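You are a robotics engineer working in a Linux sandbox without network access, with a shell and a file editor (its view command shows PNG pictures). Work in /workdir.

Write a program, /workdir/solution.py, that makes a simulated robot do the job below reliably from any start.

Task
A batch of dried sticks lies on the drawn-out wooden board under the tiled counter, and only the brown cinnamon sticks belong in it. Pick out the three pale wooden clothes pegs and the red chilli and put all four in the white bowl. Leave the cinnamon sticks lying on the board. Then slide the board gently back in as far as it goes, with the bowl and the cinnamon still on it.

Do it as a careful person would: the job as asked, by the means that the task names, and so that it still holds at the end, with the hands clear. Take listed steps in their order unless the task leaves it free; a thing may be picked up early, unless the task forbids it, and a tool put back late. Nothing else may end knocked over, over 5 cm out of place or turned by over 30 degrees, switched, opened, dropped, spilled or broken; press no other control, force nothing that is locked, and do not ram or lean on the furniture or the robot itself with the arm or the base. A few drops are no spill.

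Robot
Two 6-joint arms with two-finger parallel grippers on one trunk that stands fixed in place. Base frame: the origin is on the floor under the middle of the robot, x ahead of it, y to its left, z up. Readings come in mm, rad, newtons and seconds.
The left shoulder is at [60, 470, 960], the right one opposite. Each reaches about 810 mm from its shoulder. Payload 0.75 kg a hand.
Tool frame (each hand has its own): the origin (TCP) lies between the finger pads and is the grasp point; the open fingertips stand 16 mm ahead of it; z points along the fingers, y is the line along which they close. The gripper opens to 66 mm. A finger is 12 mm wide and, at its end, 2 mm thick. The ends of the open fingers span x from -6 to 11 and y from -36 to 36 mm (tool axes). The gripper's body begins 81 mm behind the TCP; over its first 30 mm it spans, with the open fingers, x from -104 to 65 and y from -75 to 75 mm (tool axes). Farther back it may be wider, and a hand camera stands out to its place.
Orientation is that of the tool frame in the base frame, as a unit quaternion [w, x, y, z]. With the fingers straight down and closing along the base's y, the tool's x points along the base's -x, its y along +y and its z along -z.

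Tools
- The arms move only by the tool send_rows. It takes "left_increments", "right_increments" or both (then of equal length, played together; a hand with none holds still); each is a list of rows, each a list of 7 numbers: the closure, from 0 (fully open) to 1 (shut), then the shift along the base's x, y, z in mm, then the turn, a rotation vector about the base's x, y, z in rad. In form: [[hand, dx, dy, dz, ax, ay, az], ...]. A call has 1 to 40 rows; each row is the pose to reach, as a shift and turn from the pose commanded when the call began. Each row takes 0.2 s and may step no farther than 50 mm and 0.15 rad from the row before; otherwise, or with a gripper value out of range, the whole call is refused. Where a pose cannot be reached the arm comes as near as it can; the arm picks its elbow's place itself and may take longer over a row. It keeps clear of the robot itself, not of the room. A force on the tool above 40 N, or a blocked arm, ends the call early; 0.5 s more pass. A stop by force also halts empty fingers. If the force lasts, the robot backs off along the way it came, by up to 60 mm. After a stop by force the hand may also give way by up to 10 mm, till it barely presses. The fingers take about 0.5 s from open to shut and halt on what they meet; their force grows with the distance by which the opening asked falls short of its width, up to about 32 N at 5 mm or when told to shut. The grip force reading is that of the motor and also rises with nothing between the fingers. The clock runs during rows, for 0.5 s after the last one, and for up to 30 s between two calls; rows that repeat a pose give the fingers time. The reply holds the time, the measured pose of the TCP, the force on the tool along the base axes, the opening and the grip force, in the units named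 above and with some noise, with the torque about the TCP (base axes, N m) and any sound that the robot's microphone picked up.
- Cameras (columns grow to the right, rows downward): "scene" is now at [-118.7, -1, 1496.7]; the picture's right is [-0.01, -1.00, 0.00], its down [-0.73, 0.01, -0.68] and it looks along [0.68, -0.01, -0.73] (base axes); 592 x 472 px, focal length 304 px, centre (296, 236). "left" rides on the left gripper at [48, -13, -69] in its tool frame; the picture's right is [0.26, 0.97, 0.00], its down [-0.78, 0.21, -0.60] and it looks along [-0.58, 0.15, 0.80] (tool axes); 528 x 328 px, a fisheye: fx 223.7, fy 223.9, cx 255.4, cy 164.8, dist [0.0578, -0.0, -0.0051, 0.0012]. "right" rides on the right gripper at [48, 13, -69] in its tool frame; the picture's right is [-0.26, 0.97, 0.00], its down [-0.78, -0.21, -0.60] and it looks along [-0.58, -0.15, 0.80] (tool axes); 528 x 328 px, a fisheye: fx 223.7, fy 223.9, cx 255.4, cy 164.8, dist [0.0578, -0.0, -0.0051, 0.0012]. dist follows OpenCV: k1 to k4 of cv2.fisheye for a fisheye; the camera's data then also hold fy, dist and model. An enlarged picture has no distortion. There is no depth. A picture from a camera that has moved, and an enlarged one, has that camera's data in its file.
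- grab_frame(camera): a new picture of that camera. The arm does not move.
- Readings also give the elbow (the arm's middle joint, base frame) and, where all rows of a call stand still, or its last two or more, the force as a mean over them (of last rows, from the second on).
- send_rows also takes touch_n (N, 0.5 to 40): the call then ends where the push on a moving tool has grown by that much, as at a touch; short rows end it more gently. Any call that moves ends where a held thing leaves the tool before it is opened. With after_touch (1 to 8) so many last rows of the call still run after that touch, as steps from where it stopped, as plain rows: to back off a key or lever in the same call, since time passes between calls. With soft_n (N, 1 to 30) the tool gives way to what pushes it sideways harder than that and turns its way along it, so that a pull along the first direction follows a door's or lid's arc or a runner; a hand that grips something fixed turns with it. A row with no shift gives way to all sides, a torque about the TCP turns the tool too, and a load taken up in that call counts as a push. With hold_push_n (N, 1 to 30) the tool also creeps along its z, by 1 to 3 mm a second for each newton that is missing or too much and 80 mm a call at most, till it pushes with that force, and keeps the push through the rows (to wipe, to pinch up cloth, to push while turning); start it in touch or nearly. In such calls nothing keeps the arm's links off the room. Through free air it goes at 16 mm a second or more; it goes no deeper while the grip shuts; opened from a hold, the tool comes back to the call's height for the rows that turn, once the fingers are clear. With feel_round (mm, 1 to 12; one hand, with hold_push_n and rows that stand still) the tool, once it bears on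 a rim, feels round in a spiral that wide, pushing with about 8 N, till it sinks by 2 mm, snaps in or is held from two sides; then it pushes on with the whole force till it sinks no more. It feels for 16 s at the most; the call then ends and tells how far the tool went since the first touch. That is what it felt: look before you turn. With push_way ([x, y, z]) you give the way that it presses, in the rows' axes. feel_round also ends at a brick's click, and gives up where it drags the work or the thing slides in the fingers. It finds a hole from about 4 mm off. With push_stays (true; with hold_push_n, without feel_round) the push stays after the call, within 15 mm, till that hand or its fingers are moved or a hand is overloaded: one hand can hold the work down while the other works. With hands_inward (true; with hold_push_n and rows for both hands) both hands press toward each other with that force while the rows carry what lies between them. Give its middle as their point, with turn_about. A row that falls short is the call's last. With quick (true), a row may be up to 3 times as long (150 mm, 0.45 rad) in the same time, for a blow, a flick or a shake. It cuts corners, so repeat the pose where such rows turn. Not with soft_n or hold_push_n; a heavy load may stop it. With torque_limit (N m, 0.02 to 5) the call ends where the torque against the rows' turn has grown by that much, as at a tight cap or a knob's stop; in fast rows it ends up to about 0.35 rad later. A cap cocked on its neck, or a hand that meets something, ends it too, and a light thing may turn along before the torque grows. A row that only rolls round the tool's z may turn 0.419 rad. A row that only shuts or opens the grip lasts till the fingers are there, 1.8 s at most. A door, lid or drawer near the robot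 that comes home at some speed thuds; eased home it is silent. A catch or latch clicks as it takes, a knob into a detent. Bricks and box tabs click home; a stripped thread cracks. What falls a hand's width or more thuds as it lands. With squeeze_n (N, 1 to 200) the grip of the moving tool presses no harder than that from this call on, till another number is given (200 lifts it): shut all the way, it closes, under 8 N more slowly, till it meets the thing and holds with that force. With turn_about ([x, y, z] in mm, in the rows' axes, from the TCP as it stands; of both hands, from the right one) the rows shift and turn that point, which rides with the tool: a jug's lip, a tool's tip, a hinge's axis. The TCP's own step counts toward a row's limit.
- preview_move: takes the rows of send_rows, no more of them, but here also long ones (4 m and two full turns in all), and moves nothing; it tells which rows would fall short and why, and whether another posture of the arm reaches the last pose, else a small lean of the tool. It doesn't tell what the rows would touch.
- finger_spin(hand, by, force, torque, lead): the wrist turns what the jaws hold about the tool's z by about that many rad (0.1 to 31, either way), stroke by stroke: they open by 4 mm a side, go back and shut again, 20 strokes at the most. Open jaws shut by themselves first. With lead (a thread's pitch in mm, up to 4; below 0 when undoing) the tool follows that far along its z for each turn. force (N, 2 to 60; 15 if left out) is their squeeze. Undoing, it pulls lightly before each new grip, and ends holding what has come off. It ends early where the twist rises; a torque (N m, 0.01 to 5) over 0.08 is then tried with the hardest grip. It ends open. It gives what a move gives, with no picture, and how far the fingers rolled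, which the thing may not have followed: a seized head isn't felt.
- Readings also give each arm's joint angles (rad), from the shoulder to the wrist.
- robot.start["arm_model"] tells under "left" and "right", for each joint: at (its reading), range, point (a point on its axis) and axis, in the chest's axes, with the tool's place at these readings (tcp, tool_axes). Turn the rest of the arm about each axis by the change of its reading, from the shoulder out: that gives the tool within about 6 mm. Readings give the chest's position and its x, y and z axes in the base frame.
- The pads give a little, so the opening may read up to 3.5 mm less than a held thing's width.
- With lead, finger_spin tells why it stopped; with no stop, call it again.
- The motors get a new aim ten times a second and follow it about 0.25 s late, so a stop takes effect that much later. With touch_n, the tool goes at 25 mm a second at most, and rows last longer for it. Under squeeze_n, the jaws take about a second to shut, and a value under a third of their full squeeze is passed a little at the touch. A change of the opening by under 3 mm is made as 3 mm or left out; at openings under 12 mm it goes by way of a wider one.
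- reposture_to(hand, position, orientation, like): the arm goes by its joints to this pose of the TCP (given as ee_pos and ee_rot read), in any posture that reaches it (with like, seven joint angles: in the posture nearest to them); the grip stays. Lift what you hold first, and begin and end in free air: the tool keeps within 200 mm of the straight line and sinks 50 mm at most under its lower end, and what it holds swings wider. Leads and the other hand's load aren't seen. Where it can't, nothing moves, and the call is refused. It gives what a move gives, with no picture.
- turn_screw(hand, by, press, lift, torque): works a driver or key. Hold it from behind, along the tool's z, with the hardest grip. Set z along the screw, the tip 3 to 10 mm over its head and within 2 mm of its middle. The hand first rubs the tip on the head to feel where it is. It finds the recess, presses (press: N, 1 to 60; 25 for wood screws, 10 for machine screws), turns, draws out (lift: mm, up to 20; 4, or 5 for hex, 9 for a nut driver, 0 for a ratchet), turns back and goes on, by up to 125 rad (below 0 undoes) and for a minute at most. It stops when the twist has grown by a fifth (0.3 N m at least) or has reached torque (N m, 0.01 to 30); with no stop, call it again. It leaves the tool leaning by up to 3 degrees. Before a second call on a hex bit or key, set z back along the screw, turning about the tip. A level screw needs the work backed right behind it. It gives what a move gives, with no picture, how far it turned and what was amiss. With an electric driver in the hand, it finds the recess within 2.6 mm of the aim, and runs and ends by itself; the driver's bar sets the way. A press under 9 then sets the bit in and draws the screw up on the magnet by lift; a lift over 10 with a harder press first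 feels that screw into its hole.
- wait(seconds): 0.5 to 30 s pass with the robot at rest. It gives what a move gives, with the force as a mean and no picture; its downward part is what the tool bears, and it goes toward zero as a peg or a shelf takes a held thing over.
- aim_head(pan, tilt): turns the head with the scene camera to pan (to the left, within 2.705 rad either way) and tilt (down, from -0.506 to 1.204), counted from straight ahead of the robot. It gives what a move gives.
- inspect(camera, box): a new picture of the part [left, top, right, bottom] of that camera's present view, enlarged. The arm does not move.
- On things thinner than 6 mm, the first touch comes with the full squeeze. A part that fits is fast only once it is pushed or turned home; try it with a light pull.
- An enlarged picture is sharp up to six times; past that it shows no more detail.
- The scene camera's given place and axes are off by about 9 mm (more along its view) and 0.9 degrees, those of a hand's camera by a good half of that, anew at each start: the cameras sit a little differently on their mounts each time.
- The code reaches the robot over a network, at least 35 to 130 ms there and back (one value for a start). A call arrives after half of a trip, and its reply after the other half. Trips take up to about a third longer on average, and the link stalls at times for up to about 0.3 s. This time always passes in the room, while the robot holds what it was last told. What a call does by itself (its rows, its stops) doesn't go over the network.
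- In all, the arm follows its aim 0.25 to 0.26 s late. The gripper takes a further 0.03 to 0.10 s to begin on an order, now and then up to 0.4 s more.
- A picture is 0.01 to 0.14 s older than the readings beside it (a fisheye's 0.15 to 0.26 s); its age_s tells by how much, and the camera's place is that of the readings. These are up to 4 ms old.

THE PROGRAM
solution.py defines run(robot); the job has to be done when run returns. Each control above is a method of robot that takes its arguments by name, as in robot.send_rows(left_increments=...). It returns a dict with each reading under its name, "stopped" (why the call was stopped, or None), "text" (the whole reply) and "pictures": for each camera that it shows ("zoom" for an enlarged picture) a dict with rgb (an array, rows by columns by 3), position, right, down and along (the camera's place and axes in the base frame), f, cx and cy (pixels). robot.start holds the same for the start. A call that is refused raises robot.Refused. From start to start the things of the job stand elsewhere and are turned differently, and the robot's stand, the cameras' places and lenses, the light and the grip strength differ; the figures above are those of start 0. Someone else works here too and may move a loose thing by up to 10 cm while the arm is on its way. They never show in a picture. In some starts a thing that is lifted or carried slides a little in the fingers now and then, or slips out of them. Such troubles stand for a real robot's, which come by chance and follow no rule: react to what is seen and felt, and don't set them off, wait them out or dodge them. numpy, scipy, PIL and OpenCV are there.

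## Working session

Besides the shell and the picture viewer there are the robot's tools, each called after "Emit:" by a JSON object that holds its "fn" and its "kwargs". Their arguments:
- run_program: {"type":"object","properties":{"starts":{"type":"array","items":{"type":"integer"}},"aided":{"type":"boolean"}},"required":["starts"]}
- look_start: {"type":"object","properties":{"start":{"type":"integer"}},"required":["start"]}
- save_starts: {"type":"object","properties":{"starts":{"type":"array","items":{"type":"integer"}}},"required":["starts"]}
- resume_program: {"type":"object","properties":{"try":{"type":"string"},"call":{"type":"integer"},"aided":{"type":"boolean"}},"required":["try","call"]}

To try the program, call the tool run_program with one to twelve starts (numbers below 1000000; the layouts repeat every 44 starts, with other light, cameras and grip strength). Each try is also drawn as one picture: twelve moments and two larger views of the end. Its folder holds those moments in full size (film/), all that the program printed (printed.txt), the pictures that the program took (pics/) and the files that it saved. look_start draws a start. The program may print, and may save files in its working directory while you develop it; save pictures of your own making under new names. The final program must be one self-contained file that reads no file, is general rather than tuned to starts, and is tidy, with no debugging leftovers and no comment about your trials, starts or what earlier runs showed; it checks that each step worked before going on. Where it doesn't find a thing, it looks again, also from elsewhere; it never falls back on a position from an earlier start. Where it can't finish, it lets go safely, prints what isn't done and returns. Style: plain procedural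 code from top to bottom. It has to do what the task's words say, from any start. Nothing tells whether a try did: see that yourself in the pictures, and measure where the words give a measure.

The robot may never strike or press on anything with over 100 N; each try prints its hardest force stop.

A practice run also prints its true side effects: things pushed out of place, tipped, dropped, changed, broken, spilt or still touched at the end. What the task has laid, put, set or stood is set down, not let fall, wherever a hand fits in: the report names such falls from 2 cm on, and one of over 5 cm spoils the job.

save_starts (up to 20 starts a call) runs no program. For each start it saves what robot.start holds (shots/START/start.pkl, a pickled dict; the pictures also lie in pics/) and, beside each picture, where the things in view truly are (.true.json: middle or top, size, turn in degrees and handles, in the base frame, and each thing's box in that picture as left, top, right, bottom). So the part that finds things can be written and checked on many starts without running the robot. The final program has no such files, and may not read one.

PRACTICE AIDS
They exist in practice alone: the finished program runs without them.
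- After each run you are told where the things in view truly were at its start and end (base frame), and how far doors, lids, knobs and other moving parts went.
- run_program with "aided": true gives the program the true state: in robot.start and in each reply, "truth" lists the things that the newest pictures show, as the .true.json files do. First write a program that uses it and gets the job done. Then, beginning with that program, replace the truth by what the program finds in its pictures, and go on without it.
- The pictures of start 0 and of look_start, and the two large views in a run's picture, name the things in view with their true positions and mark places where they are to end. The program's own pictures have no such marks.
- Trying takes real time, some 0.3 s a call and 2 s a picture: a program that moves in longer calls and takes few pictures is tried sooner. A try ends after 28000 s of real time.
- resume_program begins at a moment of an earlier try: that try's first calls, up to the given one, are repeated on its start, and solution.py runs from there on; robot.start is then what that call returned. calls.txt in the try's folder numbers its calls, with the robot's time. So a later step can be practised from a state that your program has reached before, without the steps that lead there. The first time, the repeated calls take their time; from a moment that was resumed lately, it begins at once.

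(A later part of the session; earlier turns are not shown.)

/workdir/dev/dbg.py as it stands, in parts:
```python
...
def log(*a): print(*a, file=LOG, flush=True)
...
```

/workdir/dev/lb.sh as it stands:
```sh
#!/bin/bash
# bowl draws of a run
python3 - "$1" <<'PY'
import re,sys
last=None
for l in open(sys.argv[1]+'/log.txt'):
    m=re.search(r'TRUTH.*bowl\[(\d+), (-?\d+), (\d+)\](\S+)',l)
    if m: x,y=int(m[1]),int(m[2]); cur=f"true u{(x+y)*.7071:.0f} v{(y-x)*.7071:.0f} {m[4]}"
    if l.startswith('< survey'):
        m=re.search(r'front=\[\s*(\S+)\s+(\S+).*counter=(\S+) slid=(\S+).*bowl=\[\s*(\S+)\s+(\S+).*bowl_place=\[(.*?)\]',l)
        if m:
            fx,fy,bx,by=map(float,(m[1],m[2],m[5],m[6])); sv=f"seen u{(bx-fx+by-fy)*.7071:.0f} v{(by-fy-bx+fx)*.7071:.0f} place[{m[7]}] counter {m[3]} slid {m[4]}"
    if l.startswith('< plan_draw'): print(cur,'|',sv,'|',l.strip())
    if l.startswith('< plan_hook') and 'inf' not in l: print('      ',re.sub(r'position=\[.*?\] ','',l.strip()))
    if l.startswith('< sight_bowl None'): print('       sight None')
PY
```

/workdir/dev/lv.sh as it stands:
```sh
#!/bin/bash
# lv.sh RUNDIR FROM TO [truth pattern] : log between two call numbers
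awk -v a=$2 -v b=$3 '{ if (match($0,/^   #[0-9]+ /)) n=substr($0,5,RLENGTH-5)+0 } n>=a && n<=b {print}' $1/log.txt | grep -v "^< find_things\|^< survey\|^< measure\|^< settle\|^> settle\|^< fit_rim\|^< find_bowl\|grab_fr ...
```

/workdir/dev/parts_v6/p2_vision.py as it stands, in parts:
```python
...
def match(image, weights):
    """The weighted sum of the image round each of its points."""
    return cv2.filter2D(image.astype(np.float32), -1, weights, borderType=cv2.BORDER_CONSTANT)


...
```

Emit:
{"fn": "run_program", "kwargs": {"starts": [185,229,273,188,232,216,317,361], "aided": true}}

```text
start 185: the program ran to its end; ended at 369 s after 239 calls; force stops 0; side effects: none; picture: runs/033_start185/film.png
truly, at the start (base frame, mm): dried chilli middle [461.0, 152.0, 806.0], turned -99.0 degrees; soup bowl middle [682.0, 102.0, 830.0], turned -45.0 degrees; dolly peg middle [583.0, 215.0, 805.0], turned -45.0 degrees; dolly peg middle [618.0, 251.0, 805.0], turned -45.0 degrees; dolly peg middle [718.0, -93.0, 805.0], turned 80.0 degrees; pull-out board middle [728.0, 144.0, 786.0], slid to 200.0 (shut 0.0, open 200.0)
truly, at the end (base frame, mm): dried chilli middle [693.0, 142.0, 810.0], turned 171.0 degrees; soup bowl middle [693.0, 145.0, 830.0], turned -22.0 degrees; dolly peg middle [693.0, 143.0, 822.0], turned -18.0 degrees; dolly peg middle [694.0, 141.0, 833.0], turned -4.0 degrees; dolly peg middle [691.0, 136.0, 843.0], turned 60.0 degrees; pull-out board middle [942.0, 358.0, 786.0], slid to -102.8 (shut 0.0, open 200.0)
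truly, parts that move: pull-out board slides from 0 (shut) to 200 (open) mm: 200 at the start, -102.8 to 200 on the way, -102.8 at the end
#137 rake None
The board is in as far as the bowl allows, about 19 mm short of its own stop.
calls 239 clock 368.9 real 1192

start 229: the program ran to its end; ended at 419 s after 265 calls; force stops 0; side effects: dried chilli was let fall 2 cm into its place; dolly peg was let fall 2 cm into its place; dolly peg was let fall 2 cm into its place; picture: runs/033_start229/film.png
truly, at the start (base frame, mm): dried chilli middle [461.0, 152.0, 806.0], turned -100.0 degrees; soup bowl middle [682.0, 102.0, 830.0], turned -45.0 degrees; dolly peg middle [583.0, 215.0, 805.0], turned -45.0 degrees; dolly peg middle [618.0, 250.0, 805.0], turned -45.0 degrees; dolly peg middle [718.0, -93.0, 805.0], turned 80.0 degrees; pull-out board middle [728.0, 144.0, 786.0], slid to 200.0 (shut 0.0, open 200.0)
truly, at the end (base frame, mm): dried chilli middle [700.0, 135.0, 810.0], turned -35.0 degrees; soup bowl middle [706.0, 143.0, 830.0], turned -47.0 degrees; dolly peg middle [703.0, 151.0, 819.0], turned -29.0 degrees; dolly peg middle [702.0, 132.0, 822.0], turned -27.0 degrees; dolly peg middle [700.0, 135.0, 833.0], turned 27.0 degrees; pull-out board middle [949.0, 365.0, 786.0], slid to -113.0 (shut 0.0, open 200.0)
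truly, parts that move: pull-out board slides from 0 (shut) to 200 (open) mm: 200 at the start, -113 to 200 on the way, -113 at the end
#103 hook_bowl False
#110 hook_bowl False
#157 rake None
calls 265 clock 418.9 real 1373

start 273: the program ran to its end; ended at 368 s after 241 calls; force stops 0; side effects: none; picture: runs/033_start273/film.png
truly, at the start (base frame, mm): dried chilli middle [461.0, 152.0, 806.0], turned -100.0 degrees; soup bowl middle [682.0, 102.0, 830.0], turned -45.0 degrees; dolly peg middle [583.0, 215.0, 805.0], turned -45.0 degrees; dolly peg middle [618.0, 250.0, 805.0], turned -45.0 degrees; dolly peg middle [718.0, -93.0, 805.0], turned 80.0 degrees; pull-out board middle [728.0, 144.0, 786.0], slid to 200.0 (shut 0.0, open 200.0)
truly, at the end (base frame, mm): dried chilli middle [698.0, 142.0, 810.0], turned -25.0 degrees; soup bowl middle [697.0, 141.0, 830.0], turned -41.0 degrees; dolly peg middle [698.0, 146.0, 822.0], turned -30.0 degrees; dolly peg middle [693.0, 134.0, 823.0], turned -29.0 degrees; dolly peg middle [700.0, 146.0, 833.0], turned 50.0 degrees; pull-out board middle [948.0, 364.0, 786.0], slid to -111.1 (shut 0.0, open 200.0)
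truly, parts that move: pull-out board slides from 0 (shut) to 200 (open) mm: 200 at the start, -111.1 to 200 on the way, -111.1 at the end
#134 rake None
calls 241 clock 368.1 real 1196

start 188: the program ran to its end; ended at 367 s after 244 calls; force stops 1, the hardest at 40 N; side effects: bowl was pushed out of place; picture: runs/033_start188/film.png
truly, at the start (base frame, mm): dried chilli middle [527.0, 49.0, 806.0], turned -147.0 degrees; soup bowl middle [682.0, 102.0, 830.0], turned -45.0 degrees; dolly peg middle [583.0, 215.0, 805.0], turned -45.0 degrees; dolly peg middle [618.0, 251.0, 805.0], turned -45.0 degrees; dolly peg middle [670.0, -64.0, 805.0], turned 98.0 degrees; pull-out board middle [728.0, 144.0, 786.0], slid to 200.0 (shut 0.0, open 200.0)
truly, at the end (base frame, mm): dried chilli middle [728.0, 108.0, 810.0], turned -61.0 degrees; soup bowl middle [733.0, 112.0, 830.0], turned -40.0 degrees; dolly peg middle [725.0, 108.0, 822.0], turned -61.0 degrees; dolly peg middle [727.0, 108.0, 833.0], turned -62.0 degrees; dolly peg middle [722.0, 108.0, 843.0], turned 26.0 degrees; pull-out board middle [945.0, 362.0, 786.0], slid to -107.2 (shut 0.0, open 200.0)
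truly, parts that move: pull-out board slides from 0 (shut) to 200 (open) mm: 200 at the start, -107.2 to 200 on the way, -107.2 at the end
#128 look_behind_bowl [{kind=peg at=[665.4 -76.4 806. ] yaw=-1.50 fit=0.70 tried=[]}]
#218 stopped in row 3 (left hand): the force on the tool passed its limit at 40 N (the readings
The board is in as far as the bowl allows, about 14 mm short of its own stop.
calls 244 clock 367.1 real 1154

start 232: the program ran to its end; ended at 302 s after 179 calls; force stops 0; side effects: bowl was pushed out of place; dried chilli was let fall 3 cm into its place; picture: runs/033_start232/film.png
truly, at the start (base frame, mm): dried chilli middle [527.0, 49.0, 806.0], turned -147.0 degrees; soup bowl middle [682.0, 102.0, 830.0], turned -45.0 degrees; dolly peg middle [583.0, 215.0, 805.0], turned -45.0 degrees; dolly peg middle [618.0, 250.0, 805.0], turned -45.0 degrees; dolly peg middle [670.0, -64.0, 805.0], turned 98.0 degrees; pull-out board middle [728.0, 144.0, 786.0], slid to 200.0 (shut 0.0, open 200.0)
truly, at the end (base frame, mm): dried chilli middle [494.0, -88.0, 810.0], turned 142.0 degrees; soup bowl middle [491.0, -89.0, 830.0], turned -55.0 degrees; dolly peg middle [494.0, -86.0, 822.0], turned -37.0 degrees; dolly peg middle [490.0, -85.0, 833.0], turned -37.0 degrees; dolly peg middle [679.0, -1.0, 805.0], turned 90.0 degrees; pull-out board middle [728.0, 144.0, 786.0], slid to 200.0 (shut 0.0, open 200.0)
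truly, parts that move: pull-out board slides from 0 (shut) to 200 (open) mm: 200 at the start, 200 to 200 on the way, 200 at the end
#12 close_in None
#132 look_behind_bowl [{kind=peg at=[666.6 -66.3 806. ] yaw=-1.50 fit=0.54 tried=[]}]
#145 pick None
#154 look_behind_bowl [{kind=peg at=[677.1  -8.3 806. ] yaw=1.53 fit=0.67 tried=[]}]
Not done: a peg lies where no hand can take it, so the board stays out.
calls 179 clock 294.8 real 961

start 216: the program ran to its end; ended at 325 s after 215 calls; force stops 0; side effects: none; picture: runs/033_start216/film.png
truly, at the start (base frame, mm): dried chilli middle [508.0, 64.0, 806.0], turned -56.0 degrees; soup bowl middle [672.0, 93.0, 830.0], turned -45.0 degrees; dolly peg middle [573.0, 206.0, 805.0], turned -45.0 degrees; dolly peg middle [513.0, 194.0, 805.0], turned -25.0 degrees; dolly peg middle [713.0, -136.0, 805.0], turned 163.0 degrees; pull-out board middle [763.0, 179.0, 786.0], slid to 200.0 (shut 0.0, open 200.0)
truly, at the end (base frame, mm): dried chilli middle [699.0, 121.0, 810.0], turned -33.0 degrees; soup bowl middle [701.0, 125.0, 830.0], turned -48.0 degrees; dolly peg middle [695.0, 112.0, 822.0], turned -32.0 degrees; dolly peg middle [701.0, 125.0, 823.0], turned -32.0 degrees; dolly peg middle [700.0, 129.0, 832.0], turned -126.0 degrees; pull-out board middle [937.0, 353.0, 786.0], slid to -45.6 (shut 0.0, open 200.0)
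truly, parts that move: pull-out board slides from 0 (shut) to 200 (open) mm: 200 at the start, -45.6 to 200 on the way, -45.6 at the end
#39 close_in None
The board is in as far as the bowl allows, about 69 mm short of its own stop.
calls 215 clock 325.2 real 1002

start 317: the program ran to its end; ended at 399 s after 257 calls; force stops 0; side effects: none; picture: runs/033_start317/film.png
truly, at the start (base frame, mm): dried chilli middle [461.0, 152.0, 806.0], turned -99.0 degrees; soup bowl middle [682.0, 102.0, 830.0], turned -45.0 degrees; dolly peg middle [583.0, 215.0, 805.0], turned -45.0 degrees; dolly peg middle [618.0, 251.0, 805.0], turned -45.0 degrees; dolly peg middle [718.0, -93.0, 805.0], turned 80.0 degrees; pull-out board middle [728.0, 144.0, 786.0], slid to 200.0 (shut 0.0, open 200.0)
truly, at the end (base frame, mm): dried chilli middle [709.0, 133.0, 810.0], turned -25.0 degrees; soup bowl middle [708.0, 136.0, 830.0], turned -41.0 degrees; dolly peg middle [706.0, 132.0, 822.0], turned -26.0 degrees; dolly peg middle [711.0, 144.0, 822.0], turned -26.0 degrees; dolly peg middle [707.0, 127.0, 833.0], turned 28.0 degrees; pull-out board middle [953.0, 369.0, 786.0], slid to -117.8 (shut 0.0, open 200.0)
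truly, parts that move: pull-out board slides from 0 (shut) to 200 (open) mm: 200 at the start, -117.8 to 200 on the way, -117.8 at the end
#140 rake None
calls 257 clock 399.0 real 1246

start 361: the program ran to its end; ended at 396 s after 258 calls; force stops 0; side effects: none; picture: runs/033_start361/film.png
truly, at the start (base frame, mm): dried chilli middle [461.0, 152.0, 806.0], turned -99.0 degrees; soup bowl middle [682.0, 102.0, 830.0], turned -45.0 degrees; dolly peg middle [583.0, 215.0, 805.0], turned -45.0 degrees; dolly peg middle [618.0, 251.0, 805.0], turned -45.0 degrees; dolly peg middle [718.0, -93.0, 805.0], turned 80.0 degrees; pull-out board middle [728.0, 144.0, 786.0], slid to 200.0 (shut 0.0, open 200.0)
truly, at the end (base frame, mm): dried chilli middle [705.0, 134.0, 810.0], turned -34.0 degrees; soup bowl middle [709.0, 137.0, 830.0], turned -45.0 degrees; dolly peg middle [704.0, 136.0, 822.0], turned -56.0 degrees; dolly peg middle [716.0, 141.0, 822.0], turned -56.0 degrees; dolly peg middle [706.0, 127.0, 832.0], turned 20.0 degrees; pull-out board middle [949.0, 365.0, 786.0], slid to -112.2 (shut 0.0, open 200.0)
truly, parts that move: pull-out board slides from 0 (shut) to 200 (open) mm: 200 at the start, -112.2 to 200 on the way, -112.2 at the end
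#74 close_in None
#113 hook_bowl False
#154 rake None
The board is in as far as the bowl allows, about 13 mm short of its own stop.
calls 258 clock 396.3 real 1172
```

```bash
cd /workdir; python3 dev/t_turn.py '033'; dev/lb.sh runs/033_start188; W=210 dev/lv.sh runs/033_start232 128 148;  W=210 dev/lv.sh runs/033_start188 205 244 | grep -v "^< plan_push" | cut -c1-170
```

```text
033_start185 T+23 | l(-59,35,0) v0=+25 du-176 dv-8 t+5 | l(-74,35,7) v0=+14 du-81 dv+11 t+15
033_start188 T+5 | l(-76,42,21) v0=-7 du-182 dv+12 t+19 | r(-46,14,7) v0=+13 du-85 dv-18 t-16
033_start216 T-3 | l(-74,42,7) v0=+8 du-110 dv-5 t-5 | l(-74,42,7) v0=+3 du-87 dv+4 t+4
033_start229 T-2 | l(-61,35,7) v0=-6 du0 dv+0 t+0 | l(-61,35,7) v0=-6 du0 dv+0 t+0 | l(-61,35,7) v0=-6 du-180 dv+34 t+31 | r(164,7,-14) v0=+27 du-78 dv-23 t-22
033_start232 T-10 | l(-76,42,14) v0=-4 du-175 dv-11 t-18 | r(-61,7,14) v0=-13 du-95 dv+11 t+8
033_start273 T+4 | l(-60,35,0) v0=+25 du-176 dv-9 t-5 | r(-45,0,7) v0=+14 du-88 dv+4 t+6
033_start317 T+4 | l(-60,35,7) v0=+8 du-175 dv+9 t+16 | r(-45,14,7) v0=+18 du-95 dv-9 t-9
033_start361 T+0 | l(-61,35,7) v0=+12 du0 dv+0 t+0 | l(-61,28,7) v0=+12 du-175 dv-4 t+0 | r(134,7,-7) v0=+10 du-83 dv-6 t-6
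true u554 v-410 -45.0 | seen u325 v-6 place[324.6   0.7] counter 468.07 slid 0.00 | < plan_draw 278.00
       < plan_hook {hand=left rotation=(-76, 42, 21) shift=[-145.1 -139.    -0. ] cost=3.97}
true u375 v-421 -24.0 | seen u143 v-15 place[325.8 -27.7] counter 468.07 slid 0.00 | < plan_draw 96.00
       < plan_hook {hand=left rotation=(-76, 42, 14) shift=[-79.  -75.7  -0. ] cost=3.43}
       < plan_hook {hand=right rotation=(-46, 14, 7) shift=[-79.  -75.7  -0. ] cost=0.79}
true u291 v-439 -40.0 | seen u56 v-33 place[325.8 -27.7] counter 468.07 slid 0.00 | < plan_draw None
 #128 t211 r n22 d[ 355.2 361.7 -135.9] a[ 46.5 2.7 -107.7] -> [602.9 -82.8 971.2] F[-22.1 -16.1 -3.4] op66.1 g0.1 
 #129 t212 r n1 d[0. 0. 0.] a[0. 0. 0.] -> [603.3 -82.3 971.3] F[-20.6 -15.6 -2.8] op66.1 g0.0 
 TRUTH chilli[567, -29, 810]133.0 bowl[566, -30, 830]-63.0 peg[569, -28, 822]-45.0 peg[565, -26, 833]-46.0T1 peg[670, -64, 805]98.0 board[728, 144, 786]200.0 stick[795, 3, 804]-45.0 stick[830, 38, 804]-45.0
 #131 t217 r n22 d[-353.3 -357.7 138.7] a[-44.6 -1.2 108.4] -> [ 256.4 -436.1 1116.6] F[10.8 2.7 7.1] op66.1 g0.0 
 #132 t217 r n1 d[0. 0. 0.] a[0. 0. 0.] -> [ 255. -436.7 1116.1] F[10.6 2.2 6.9] op66.1 g0.1 
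< look_behind_bowl [{kind=peg at=[666.6 -66.3 806. ] yaw=-1.50 fit=0.54 tried=[]}]
< choose [21.21, {kind=peg at=[666.6 -66.3 806. ] yaw=-1.50 fit=0.54 tried=[]}, {hand=right position=[ 664.8 -110.4 813.8] rotation=(70, 52, 0) opening=46.00 offset=-32.40 cost=10.94}, True]
> close_in [{kind=peg at=[666.6 -66.3 806. ] yaw=-1.50 fit=0.54 tried=[]}, {hand=right position=[ 664.8 -110.4 813.8] rotation=(70, 52, 0) opening=46.00 offset=-32.40 cost=10.94}]
 #133 t224 r n19 d[ 372.1 221.5 -197.3] a[ 32.6 -47.8 64.3] -> [ 619.9 -218. 914.4] F[-19.2 -5.2 2.4] op45.8 g0.1 
< judge_sag -5.31
< find_again {kind=peg at=[659.3 -64.2 806. ] yaw=-1.48 fit=0.72}
 #135 t229 r n6 d[ 21.1 58.6 -40.6] a[-0.5 -0.9 1.1] -> [ 640.7 -158.9 872.6] F[-23. -8.1 3. ] op45.8 g0.1 
< find_again {kind=peg at=[662.7 -65.3 806. ] yaw=-1.50 fit=0.67}
 #137 t231 r n5 d[ 14.9 35. -28.8] a[-0.1 0.1 -1.2] -> [ 655.3 -124.7 843.5] F[-26.5 -9.7 4.5] op45.8 g0.1 
< find_again {kind=peg at=[665. -66.2 806. ] yaw=-1.51 fit=0.70}
< close_in {hand=right position=[ 662.5 -109.3 813.8] rotation=(69, 52, 0) opening=46.00 offset=-32.40 cost=9.63}
> pick [{kind=peg at=[664.9 -65.1 806. ] yaw=-1.51 fit=0.54 tried=[]}, {hand=right position=[ 662.5 -109.3 813.8] rotation=(69, 52, 0) opening=46.00 offset=-32.40 cost=9.63}]
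> lower [right, [ 662.5 -109.3 799.8], (69, 52, 0)]
 #139 t234 r n5 d[ 7.2 15.4 -12. ] a[-0.2 -0.2 -0.8] -> [ 663.4 -109.1 830.8] F[-28.2 -11.7 5.5] op45.8 g0.0 
 #140 t235 r n4 d[ -0.9 -0.2 -12. ] a[0.1 0.1 0.2] -> [ 663.3 -109.3 819.2] F[-19.8 -8.2 7.4] op45.8 g0.1 
 #141 t236 r n3 d[-0.8 0. -7.8] a[0.4 0.1 0.3] -> [ 662.8 -107.7 815.2] F[-26.5 -9.8 8.1] op45.8 g0.0 
 #142 t237 r n3 d[-0.3 -1.6 -6.2] a[-0.3 0.3 -0.2] -> [ 662.8 -107.6 815.2] F[-19.9 -7.6 10.4] op46.2 g0.0 
 #143 t238 r n1 d[0. 0. 6.2] a[0. 0. 0.] -> [ 662.8 -107.7 815. ] F[-18.7 -6.6 5. ] op45.8 g0.1 
< lower 15.21
 #144 t242 r n7 d[0. 0. 0.] a[0. 0. 0.] -> [ 662.1 -108.4 813.3] F[-7.2 -2.2 4.8] op0.0 g7.6 
< shut 0.00
 #145 t243 r n3 d[0. 0. 0.] a[0. 0. 0.] -> [ 667.3 -114.5 815.2] F[-0.7 -1.7 4.1] op45.8 g0.2 
< pick None
 #146 t246 r n10 d[-20.5 -12. 118.5] a[0. 0. 0.] -> [ 641.3 -119.6 903.6] F[28.1 11.5 -5.3] op46.2 g0.2 
 #147 t247 r n4 d[-5.2 -3.2 30.6] a[0. 0. 0.] -> [ 637. -123.2 930.9] F[ 5.2 2.7 -7.6] op46.2 g0.1 
 #148 t251 r n17 d[-387. -316.8 179.1] a[-32.1 42.3 -64. ] -> [ 257.2 -438. 1146.1] F[10.5 3.9 8.5] op46.2 g0.0 
 TRUTH chilli[567, -29, 810]133.0 bowl[566, -30, 830]-63.0 peg[569, -28, 822]-45.0 peg[565, -26, 833]-46.0T1 peg[679, -1, 805]90.0 board[728, 144, 786]200.0
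 #206 t319 l n6 d[17.3 18. 1.3] a[-0.1 0.2 0.2] -> [456.3 46. 795. ] F[ 5.2 -24. -5.8] op0.0 g3.1 
 TRUTH chilli[595, -25, 810]-61.0 bowl[600, -21, 830]-40.0 peg[592, -24, 822]-61.0 peg[595, -25, 833]-62.0T1 peg[589, -25, 843]26.0T1 board[812, 229, 786]80.6 stick[879, 
 #208 t321 l n6 d[17.7 17.7 1.3] a[-0.2 0.1 0.1] -> [474.2 63.8 795.3] F[ 6.1 -23.2 -5.7] op0.0 g3.1 
 TRUTH chilli[613, -7, 810]-61.0 bowl[618, -3, 830]-40.0 peg[610, -7, 822]-61.0 peg[612, -7, 833]-62.0T1 peg[607, -8, 843]26.0T1 board[830, 246, 786]55.5 stick[897, 105, 
 #210 t323 l n6 d[18. 17.4 1. ] a[-0.2 -0.2 0. ] -> [491.5 80.8 795.6] F[ 3.2 -17.5 -5. ] op0.0 g3.1 
 TRUTH chilli[630, 10, 810]-61.0 bowl[634, 14, 830]-40.0 peg[627, 10, 822]-61.0 peg[629, 10, 833]-62.0T1 peg[623, 9, 843]26.0T1 board[847, 263, 786]31.6 stick[914, 122, 8
 #212 t325 l n6 d[18.2 17.1 0.7] a[-0.2 -0.5 -0.4] -> [508.5 97.9 796.1] F[-6.8 -9. -5.3] op0.0 g2.7 
 TRUTH chilli[646, 27, 810]-61.0 bowl[651, 31, 830]-40.0 peg[644, 27, 822]-61.0 peg[646, 27, 833]-62.0T1 peg[640, 26, 843]26.0T1 board[864, 280, 786]7.8 stick[931, 139, 8
 #214 t326 l n6 d[18.6 16.7 0.2] a[ 0.2 -0.4 0.1] -> [525.3 114.5 796.4] F[-12.3 -1.1 -5.2] op0.0 g2.6 
 TRUTH chilli[663, 43, 810]-61.0 bowl[668, 47, 830]-40.0 peg[660, 44, 822]-61.0 peg[663, 43, 833]-62.0T1 peg[657, 43, 843]26.0T1 board[880, 297, 786]-15.5 stick[947, 156,
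 #216 t328 l n6 d[18.9 16.5 -0.1] a[ 0.3 -0.2 -0.1] -> [544.9 132.9 800.6] F[-33.7 16.9 -3.5] op0.0 g3.5 
 TRUTH chilli[682, 62, 810]-61.0 bowl[686, 66, 830]-40.0 peg[679, 62, 822]-61.0 peg[681, 62, 833]-62.0T1 peg[675, 61, 843]26.0T1 board[899, 315, 786]-41.9 stick[966, 174,
 #218 t329 l n6 d[18.7 16.7 -4.3] a[ 0.4 -0. -0.2] -> [550. 136.1 800.3] F[10.9 -9.4 -0.3] op0.0 g0.1 stopped in row 3 (left hand): the force on the tool passed its limit
 TRUTH chilli[690, 70, 810]-61.0 bowl[695, 74, 830]-40.0 peg[687, 70, 822]-61.0 peg[689, 70, 833]-62.0T1 peg[684, 70, 843]26.0T1 board[907, 323, 786]-53.4 stick[974, 182,
 #220 t331 l n5 d[-43.3 -41.5 0. ] a[ 0.4 0.2 -0.7] -> [505.4 96.3 793. ] F[ 7.3 -6.4 -4.2] op0.0 g0.0 
< push_board False
 #221 t334 l n11 d[-22.3 18.7 145.6] a[0. 0. 0.] -> [485. 113.8 931.6] F[-1.4 1.4 -9.3] op0.0 g0.1 
 #222 t337 l n13 d[-235. 326.2 178.4] a[-1. 23.5 1.7] -> [ 256.4 432.8 1134.7] F[ 8.6 -3.1 7.7] op0.0 g0.0 
 TRUTH chilli[690, 70, 810]-61.0 bowl[695, 74, 830]-40.0 peg[687, 70, 822]-61.0 peg[689, 70, 833]-62.0T1 peg[684, 70, 843]26.0T1 board[907, 323, 786]-53.4
> push_board [311.93]
 #224 t343 l n18 d[ 204.2 -347.7 -208.4] a[ 4.6 -22.7 13.1] -> [453.4 93.4 921.6] F[-11.9 15.8 -0.7] op0.0 g0.0 
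 #225 t345 l n11 d[ 57.9 4.1 -125.3] a[-0.8 -0.6 0.2] -> [508.4 94.4 796.2] F[-15. 14.2 4.9] op0.0 g0.1 
 #226 t347 l n3 d[20.9 20.4 0.1] a[0.2 0.3 0.1] -> [530.5 114.2 794.2] F[-16.8 16.3 2.7] op0.0 g0.0 
 #227 t348 l n6 d[17.2 18.2 2.1] a[-0. 0. 0.1] -> [546.1 132.5 796.1] F[-14.7 11.5 1.7] op0.0 g0.0 
 TRUTH chilli[690, 70, 810]-61.0 bowl[695, 74, 830]-40.0 peg[687, 70, 822]-61.0 peg[689, 70, 833]-62.0T1 peg[684, 70, 843]26.0T1 board[907, 323, 786]-53.4 stick[974, 182,
 #229 t350 l n6 d[18.9 16.4 0.2] a[-0.3 -0.4 0. ] -> [553.8 137.5 796.4] F[-17.4 3.9 4.2] op0.3 g0.8 
 TRUTH chilli[690, 70, 810]-61.0 bowl[695, 74, 830]-40.0 peg[687, 70, 822]-61.0 peg[689, 70, 833]-62.0T1 peg[684, 70, 843]26.0T1 board[907, 324, 786]-53.4 stick[974, 182,
 #231 t352 l n6 d[17.7 17.7 -0.1] a[ 0.5 -0.5 0.7] -> [570.6 152.6 796. ] F[-26. 9.7 6. ] op0.0 g0.6 
 TRUTH chilli[706, 86, 810]-61.0 bowl[710, 90, 830]-40.0 peg[703, 86, 822]-61.0 peg[705, 86, 833]-62.0T1 peg[699, 85, 843]26.0T1 board[923, 339, 786]-75.8 stick[990, 198,
 #233 t354 l n6 d[11. 12.3 0.3] a[ 0.6 -0.1 -0.2] -> [581.6 162.5 795.4] F[-25.1 7.2 5.1] op0.0 g0.1 
 TRUTH chilli[716, 97, 810]-61.0 bowl[721, 101, 830]-40.0 peg[713, 97, 822]-61.0 peg[716, 97, 833]-62.0T1 peg[710, 96, 843]26.0T1 board[934, 350, 786]-90.9 stick[1000, 20
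 #235 t356 l n6 d[5.3 7.4 0.9] a[-0. -0. 0.7] -> [588.3 168.9 795.5] F[-13.3 -2.3 3.5] op0.0 g0.0 
 TRUTH chilli[723, 103, 810]-61.0 bowl[727, 107, 830]-40.0 peg[720, 103, 822]-61.0 peg[722, 103, 833]-62.0T1 peg[716, 102, 843]26.0T1 board[940, 356, 786]-99.9 stick[1007
 #237 t358 l n6 d[2. 4.3 0.8] a[0. 0.2 0.3] -> [590.5 172. 796.3] F[-28.4 8.7 0.6] op0.0 g0.1 
 TRUTH chilli[725, 105, 810]-61.0 bowl[730, 109, 830]-40.0 peg[722, 106, 822]-61.0 peg[725, 105, 833]-62.0T1 peg[719, 105, 843]26.0T1 board[942, 359, 786]-103.4 stick[100
 #239 t359 l n6 d[2.2 3.5 0. ] a[-0. -0.1 0.1] -> [592.5 175.2 795.8] F[-22.6 3.9 1.7] op0.0 g0.1 
 TRUTH chilli[728, 108, 810]-61.0 bowl[733, 112, 830]-40.0 peg[725, 108, 822]-61.0 peg[727, 108, 833]-62.0T1 peg[721, 108, 843]26.0T1 board[945, 361, 786]-107.1 stick[101
 #241 t361 l n5 d[-43.3 -41.5 0. ] a[-0. -0.1 0.1] -> [560.4 157.3 781.4] F[ 9.6 -7.5 -7.3] op0.0 g0.0 
< push_board False
 #242 t364 l n12 d[-26.6 16.7 157.1] a[0. 0. 0.] -> [538.1 171.8 936.4] F[-0.8 3.5 -9.1] op0.0 g0.1 
 #243 t367 l n13 d[-288.1 268.2 173.6] a[ -5.6 24.4 -14.8] -> [ 255.5 436.6 1136.6] F[ 9.3 -2.6 8. ] op0.0 g0.2 
 TRUTH chilli[728, 108, 810]-61.0 bowl[733, 112, 830]-40.0 peg[725, 108, 822]-61.0 peg[727, 108, 833]-62.0T1 peg[722, 108, 843]26.0T1 board[945, 362, 786]-107.2
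```

```bash
cd /workdir; cat > dev/t_nudge.py <<'EOF'
import re,glob,sys,numpy as np
n=0;D=[]
for run in sorted(glob.glob('runs/0[23]*')):
    if int(run[5:8])<int(sys.argv[1]): continue
    try: L=open(run+'/log.txt').read().split('\n')
    except: continue
    last=None;ctx=[];call=0;rel=''
    for l in L:
        m=re.match(r'   #(\d+)',l)
        if m: call=int(m[1])
        if l.startswith('> push_board'): break
        m=re.match(r'> (put_in_bowl|hook_bowl|rake|pick|close_in|look_behind_bowl|lay_on_board) \[?(left|right)?(?:, \{kind=(\w+))?',l)
        if m: ctx.append(m[1]+(' '+m[2]+' '+m[3] if m[3] else ''))
        if l.startswith('> lower') and ctx and ctx[-1].startswith('put_in'): rel=l.split('], ')[-1].strip(']'); ctx.append('REL'+rel); n+=1
        m=re.search(r'TRUTH.*bowl\[(\d+), (-?\d+), (\d+)\](-?[\d.]+)',l)
        if m:
            cur=np.array([int(m[1]),int(m[2]),float(m[4])])
            if last is not None and not hook:
                d=cur-last; d[2]=(d[2]+180)%360-180
                if any(c.startswith('REL') for c in ctx): D.append(np.hypot(*d[:2]))
                if np.hypot(*d[:2])>float(sys.argv[2]) or abs(d[2])>12: print(run[5:],call,d,round(np.hypot(*d[:2])),ctx or prev)
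            last=cur; prev=ctx or prev if 'prev' in dir() else ctx; ctx=[]; hook=False
        if l.startswith('< hook_bowl'): hook=True
print(n,np.percentile(D,[50,75,90,95,99,100]))
EOF
python3 dev/t_nudge.py 24 11
```

```text
026_start87 39 [15. -3.  7.] 15 ['pick', 'put_in_bowl left chilli']
027_start97 32 [-14.   5.   6.] 15 ['pick', 'put_in_bowl left chilli']
028_start97 33 [-14.   6.   9.] 15 ['pick', 'put_in_bowl left chilli']
030_start133 70 [14.  4.  5.] 15 ['pick', 'put_in_bowl right peg']
031_start185 34 [-15.   9.   9.] 17 ['pick', 'put_in_bowl left chilli']
031_start197 34 [-11.   7.  -2.] 13 ['pick', 'put_in_bowl left chilli']
032_start185 34 [-17.   9.   3.] 19 ['pick', 'put_in_bowl left chilli']
032_start188 49 [  6. -10.   3.] 12 ['pick', 'put_in_bowl left chilli']
032_start188 148 [  5.   1. -30.] 5 ['rake']
032_start197 34 [-10.   7.   6.] 12 ['pick', 'put_in_bowl left chilli']
032_start273 34 [-17.   8.   9.] 19 ['pick', 'put_in_bowl left chilli']
033_start185 37 [-17.   8.   4.] 19 ['pick', 'put_in_bowl left chilli']
033_start188 52 [ 21. -19.   4.] 28 ['pick', 'put_in_bowl left chilli']
033_start273 34 [-18.   9.   3.] 20 ['pick', 'put_in_bowl left chilli']
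033_start361 36 [-18.   4.   6.] 18 ['pick', 'put_in_bowl left chilli']Traceback (most recent call last):
  File "/workdir/dev/t_nudge.py", line 24, in <module>
    print(n,np.percentile(D,[50,75,90,95,99,100]))
            ~~~~~~~~~~~~~^^^^^^^^^^^^^^^^^^^^^^^^
    return _quantile_unchecked(
        a, q, axis, out, overwrite_input, method, keepdims, weights)
    return _ureduce(a,
                    func=_quantile_ureduce_func,
    ...<5 lines>...
                    overwrite_input=overwrite_input,
                    method=method)
    r = func(a, **kwargs)
    result = _quantile(arr,
                       quantiles=q,
    ...<2 lines>...
                       out=out,
                       weights=wgt)
    slices_having_nans = np.isnan(arr[-1, ...])
                                  ~~~^^^^^^^^^
IndexError: index -1 is out of bounds for axis 0 with size 0
```

```bash
cd /workdir; ls; wc -l dev/parts/*; cat dev/parts/p0_head.py
```

```text
dev
pics
runs
shots
solution.py
start0
   73 dev/parts/p0_head.py
  160 dev/parts/p1_arm.py
  339 dev/parts/p2_vision.py
  309 dev/parts/p3_plan.py
  445 dev/parts/p4_job.py
 1326 total
"""Put the clothes pegs and the chilli in the bowl, then slide the board in.

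Lengths are in mm and angles in rad. Places are in the robot's base frame.
"""
import cv2
import numpy as np
from scipy.optimize import minimize
from scipy.spatial.transform import Rotation

UP = np.array([0.0, 0.0, 1.0])

# The robot.
SHOULDER = {"left": np.array([60.0, 470.0, 960.0]), "right": np.array([60.0, -470.0, 960.0])}
UPPER_ARM, FOREARM, HAND = 305.9, 300.1, 200.0
LOWEST_UPPER_ARM = 1.419    # from the vertical
FINGERTIP = 16.0            # ahead of the TCP
FULL_OPENING = 66.0

# The furniture: a board with straight sides and a half-elliptic nose, under a counter.
BOARD_TOP, BOARD_THICKNESS = 800.0, 28.0
BOARD_HALF_WIDTH, BOARD_NOSE = 314.0, 262.0
RAIL_BOTTOM, COUNTER_TOP = 831.0, 892.0
BOARD_HOME = 144.0          # about this much of the board stands out when it is at its stop

# The things. The bowl's outside is given as (radius, height) from its foot to its rim.
BOWL_PROFILE = np.array([(34.0, 800.0), (54.0, 816.0), (66.0, 838.0), (74.0, 861.0)])
RIM_RADIUS, RIM_HEIGHT = BOWL_PROFILE[-1]
LENGTH = {"peg": 90.0, "chilli": 68.0, "cinnamon": 80.0}
THICKNESS = 12.0
WANTED = {"peg": 3, "chilli": 1}
SURE_FIT = {"peg": 0.5, "chilli": 0.32, "cinnamon": 0.45}
FAINT = 0.55                                # share of that fit at which a thing may still be there
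SQUEEZE = {"peg": 20.0, "chilli": 6.0}      # N
PILE = (8.0, 20.0, 30.0, 34.0)              # over the bowl's foot, with none to three things in it
LEEWAY = 46.0                               # how far from its place the bowl may end

# The hand's ways.
CLEAR_HEIGHT = RIM_HEIGHT + 45.0            # fingertips pass over everything on the board
FAR_HEIGHT, NEAR_HEIGHT = 105.0, 30.0       # over a pose, where the hand's camera looks
STRAIGHT_LIFT = 35.0                        # before a lifted thing moves sideways
RAKE = 40.0                                 # how far a thing is drawn that is hard to take where it lies
RELEASE_OPENING, HOOK_OPENING = 24.0, 48.0
HOOK_RADIUS, HOOK_DEPTH = 61.0, 18.0        # where a fingertip meets the inside of the bowl, below its rim
PUSH_RUN_UP = 60.0

latest = {}     # the robot's newest readings
closure = {}    # what each gripper was last told


def unit(angle):
    """The level unit vector(s) at this angle from the base's x."""
    angle = np.asarray(angle, float)
    return np.stack([np.cos(angle), np.sin(angle), np.zeros_like(angle)], -1)


def level(vector):
    """The vector(s) without their upward part."""
    return vector * np.array([1.0, 1.0, 0.0])


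def norm(vector):
    return np.linalg.norm(vector, axis=-1)


def bearing(vector):
    return np.arctan2(vector[..., 1], vector[..., 0])


def grid(*axes):
    """Every combination of the given values, as one flat array for each axis."""
    return [a.ravel() for a in np.meshgrid(*[np.asarray(a, float) for a in axes], indexing="ij")]
```

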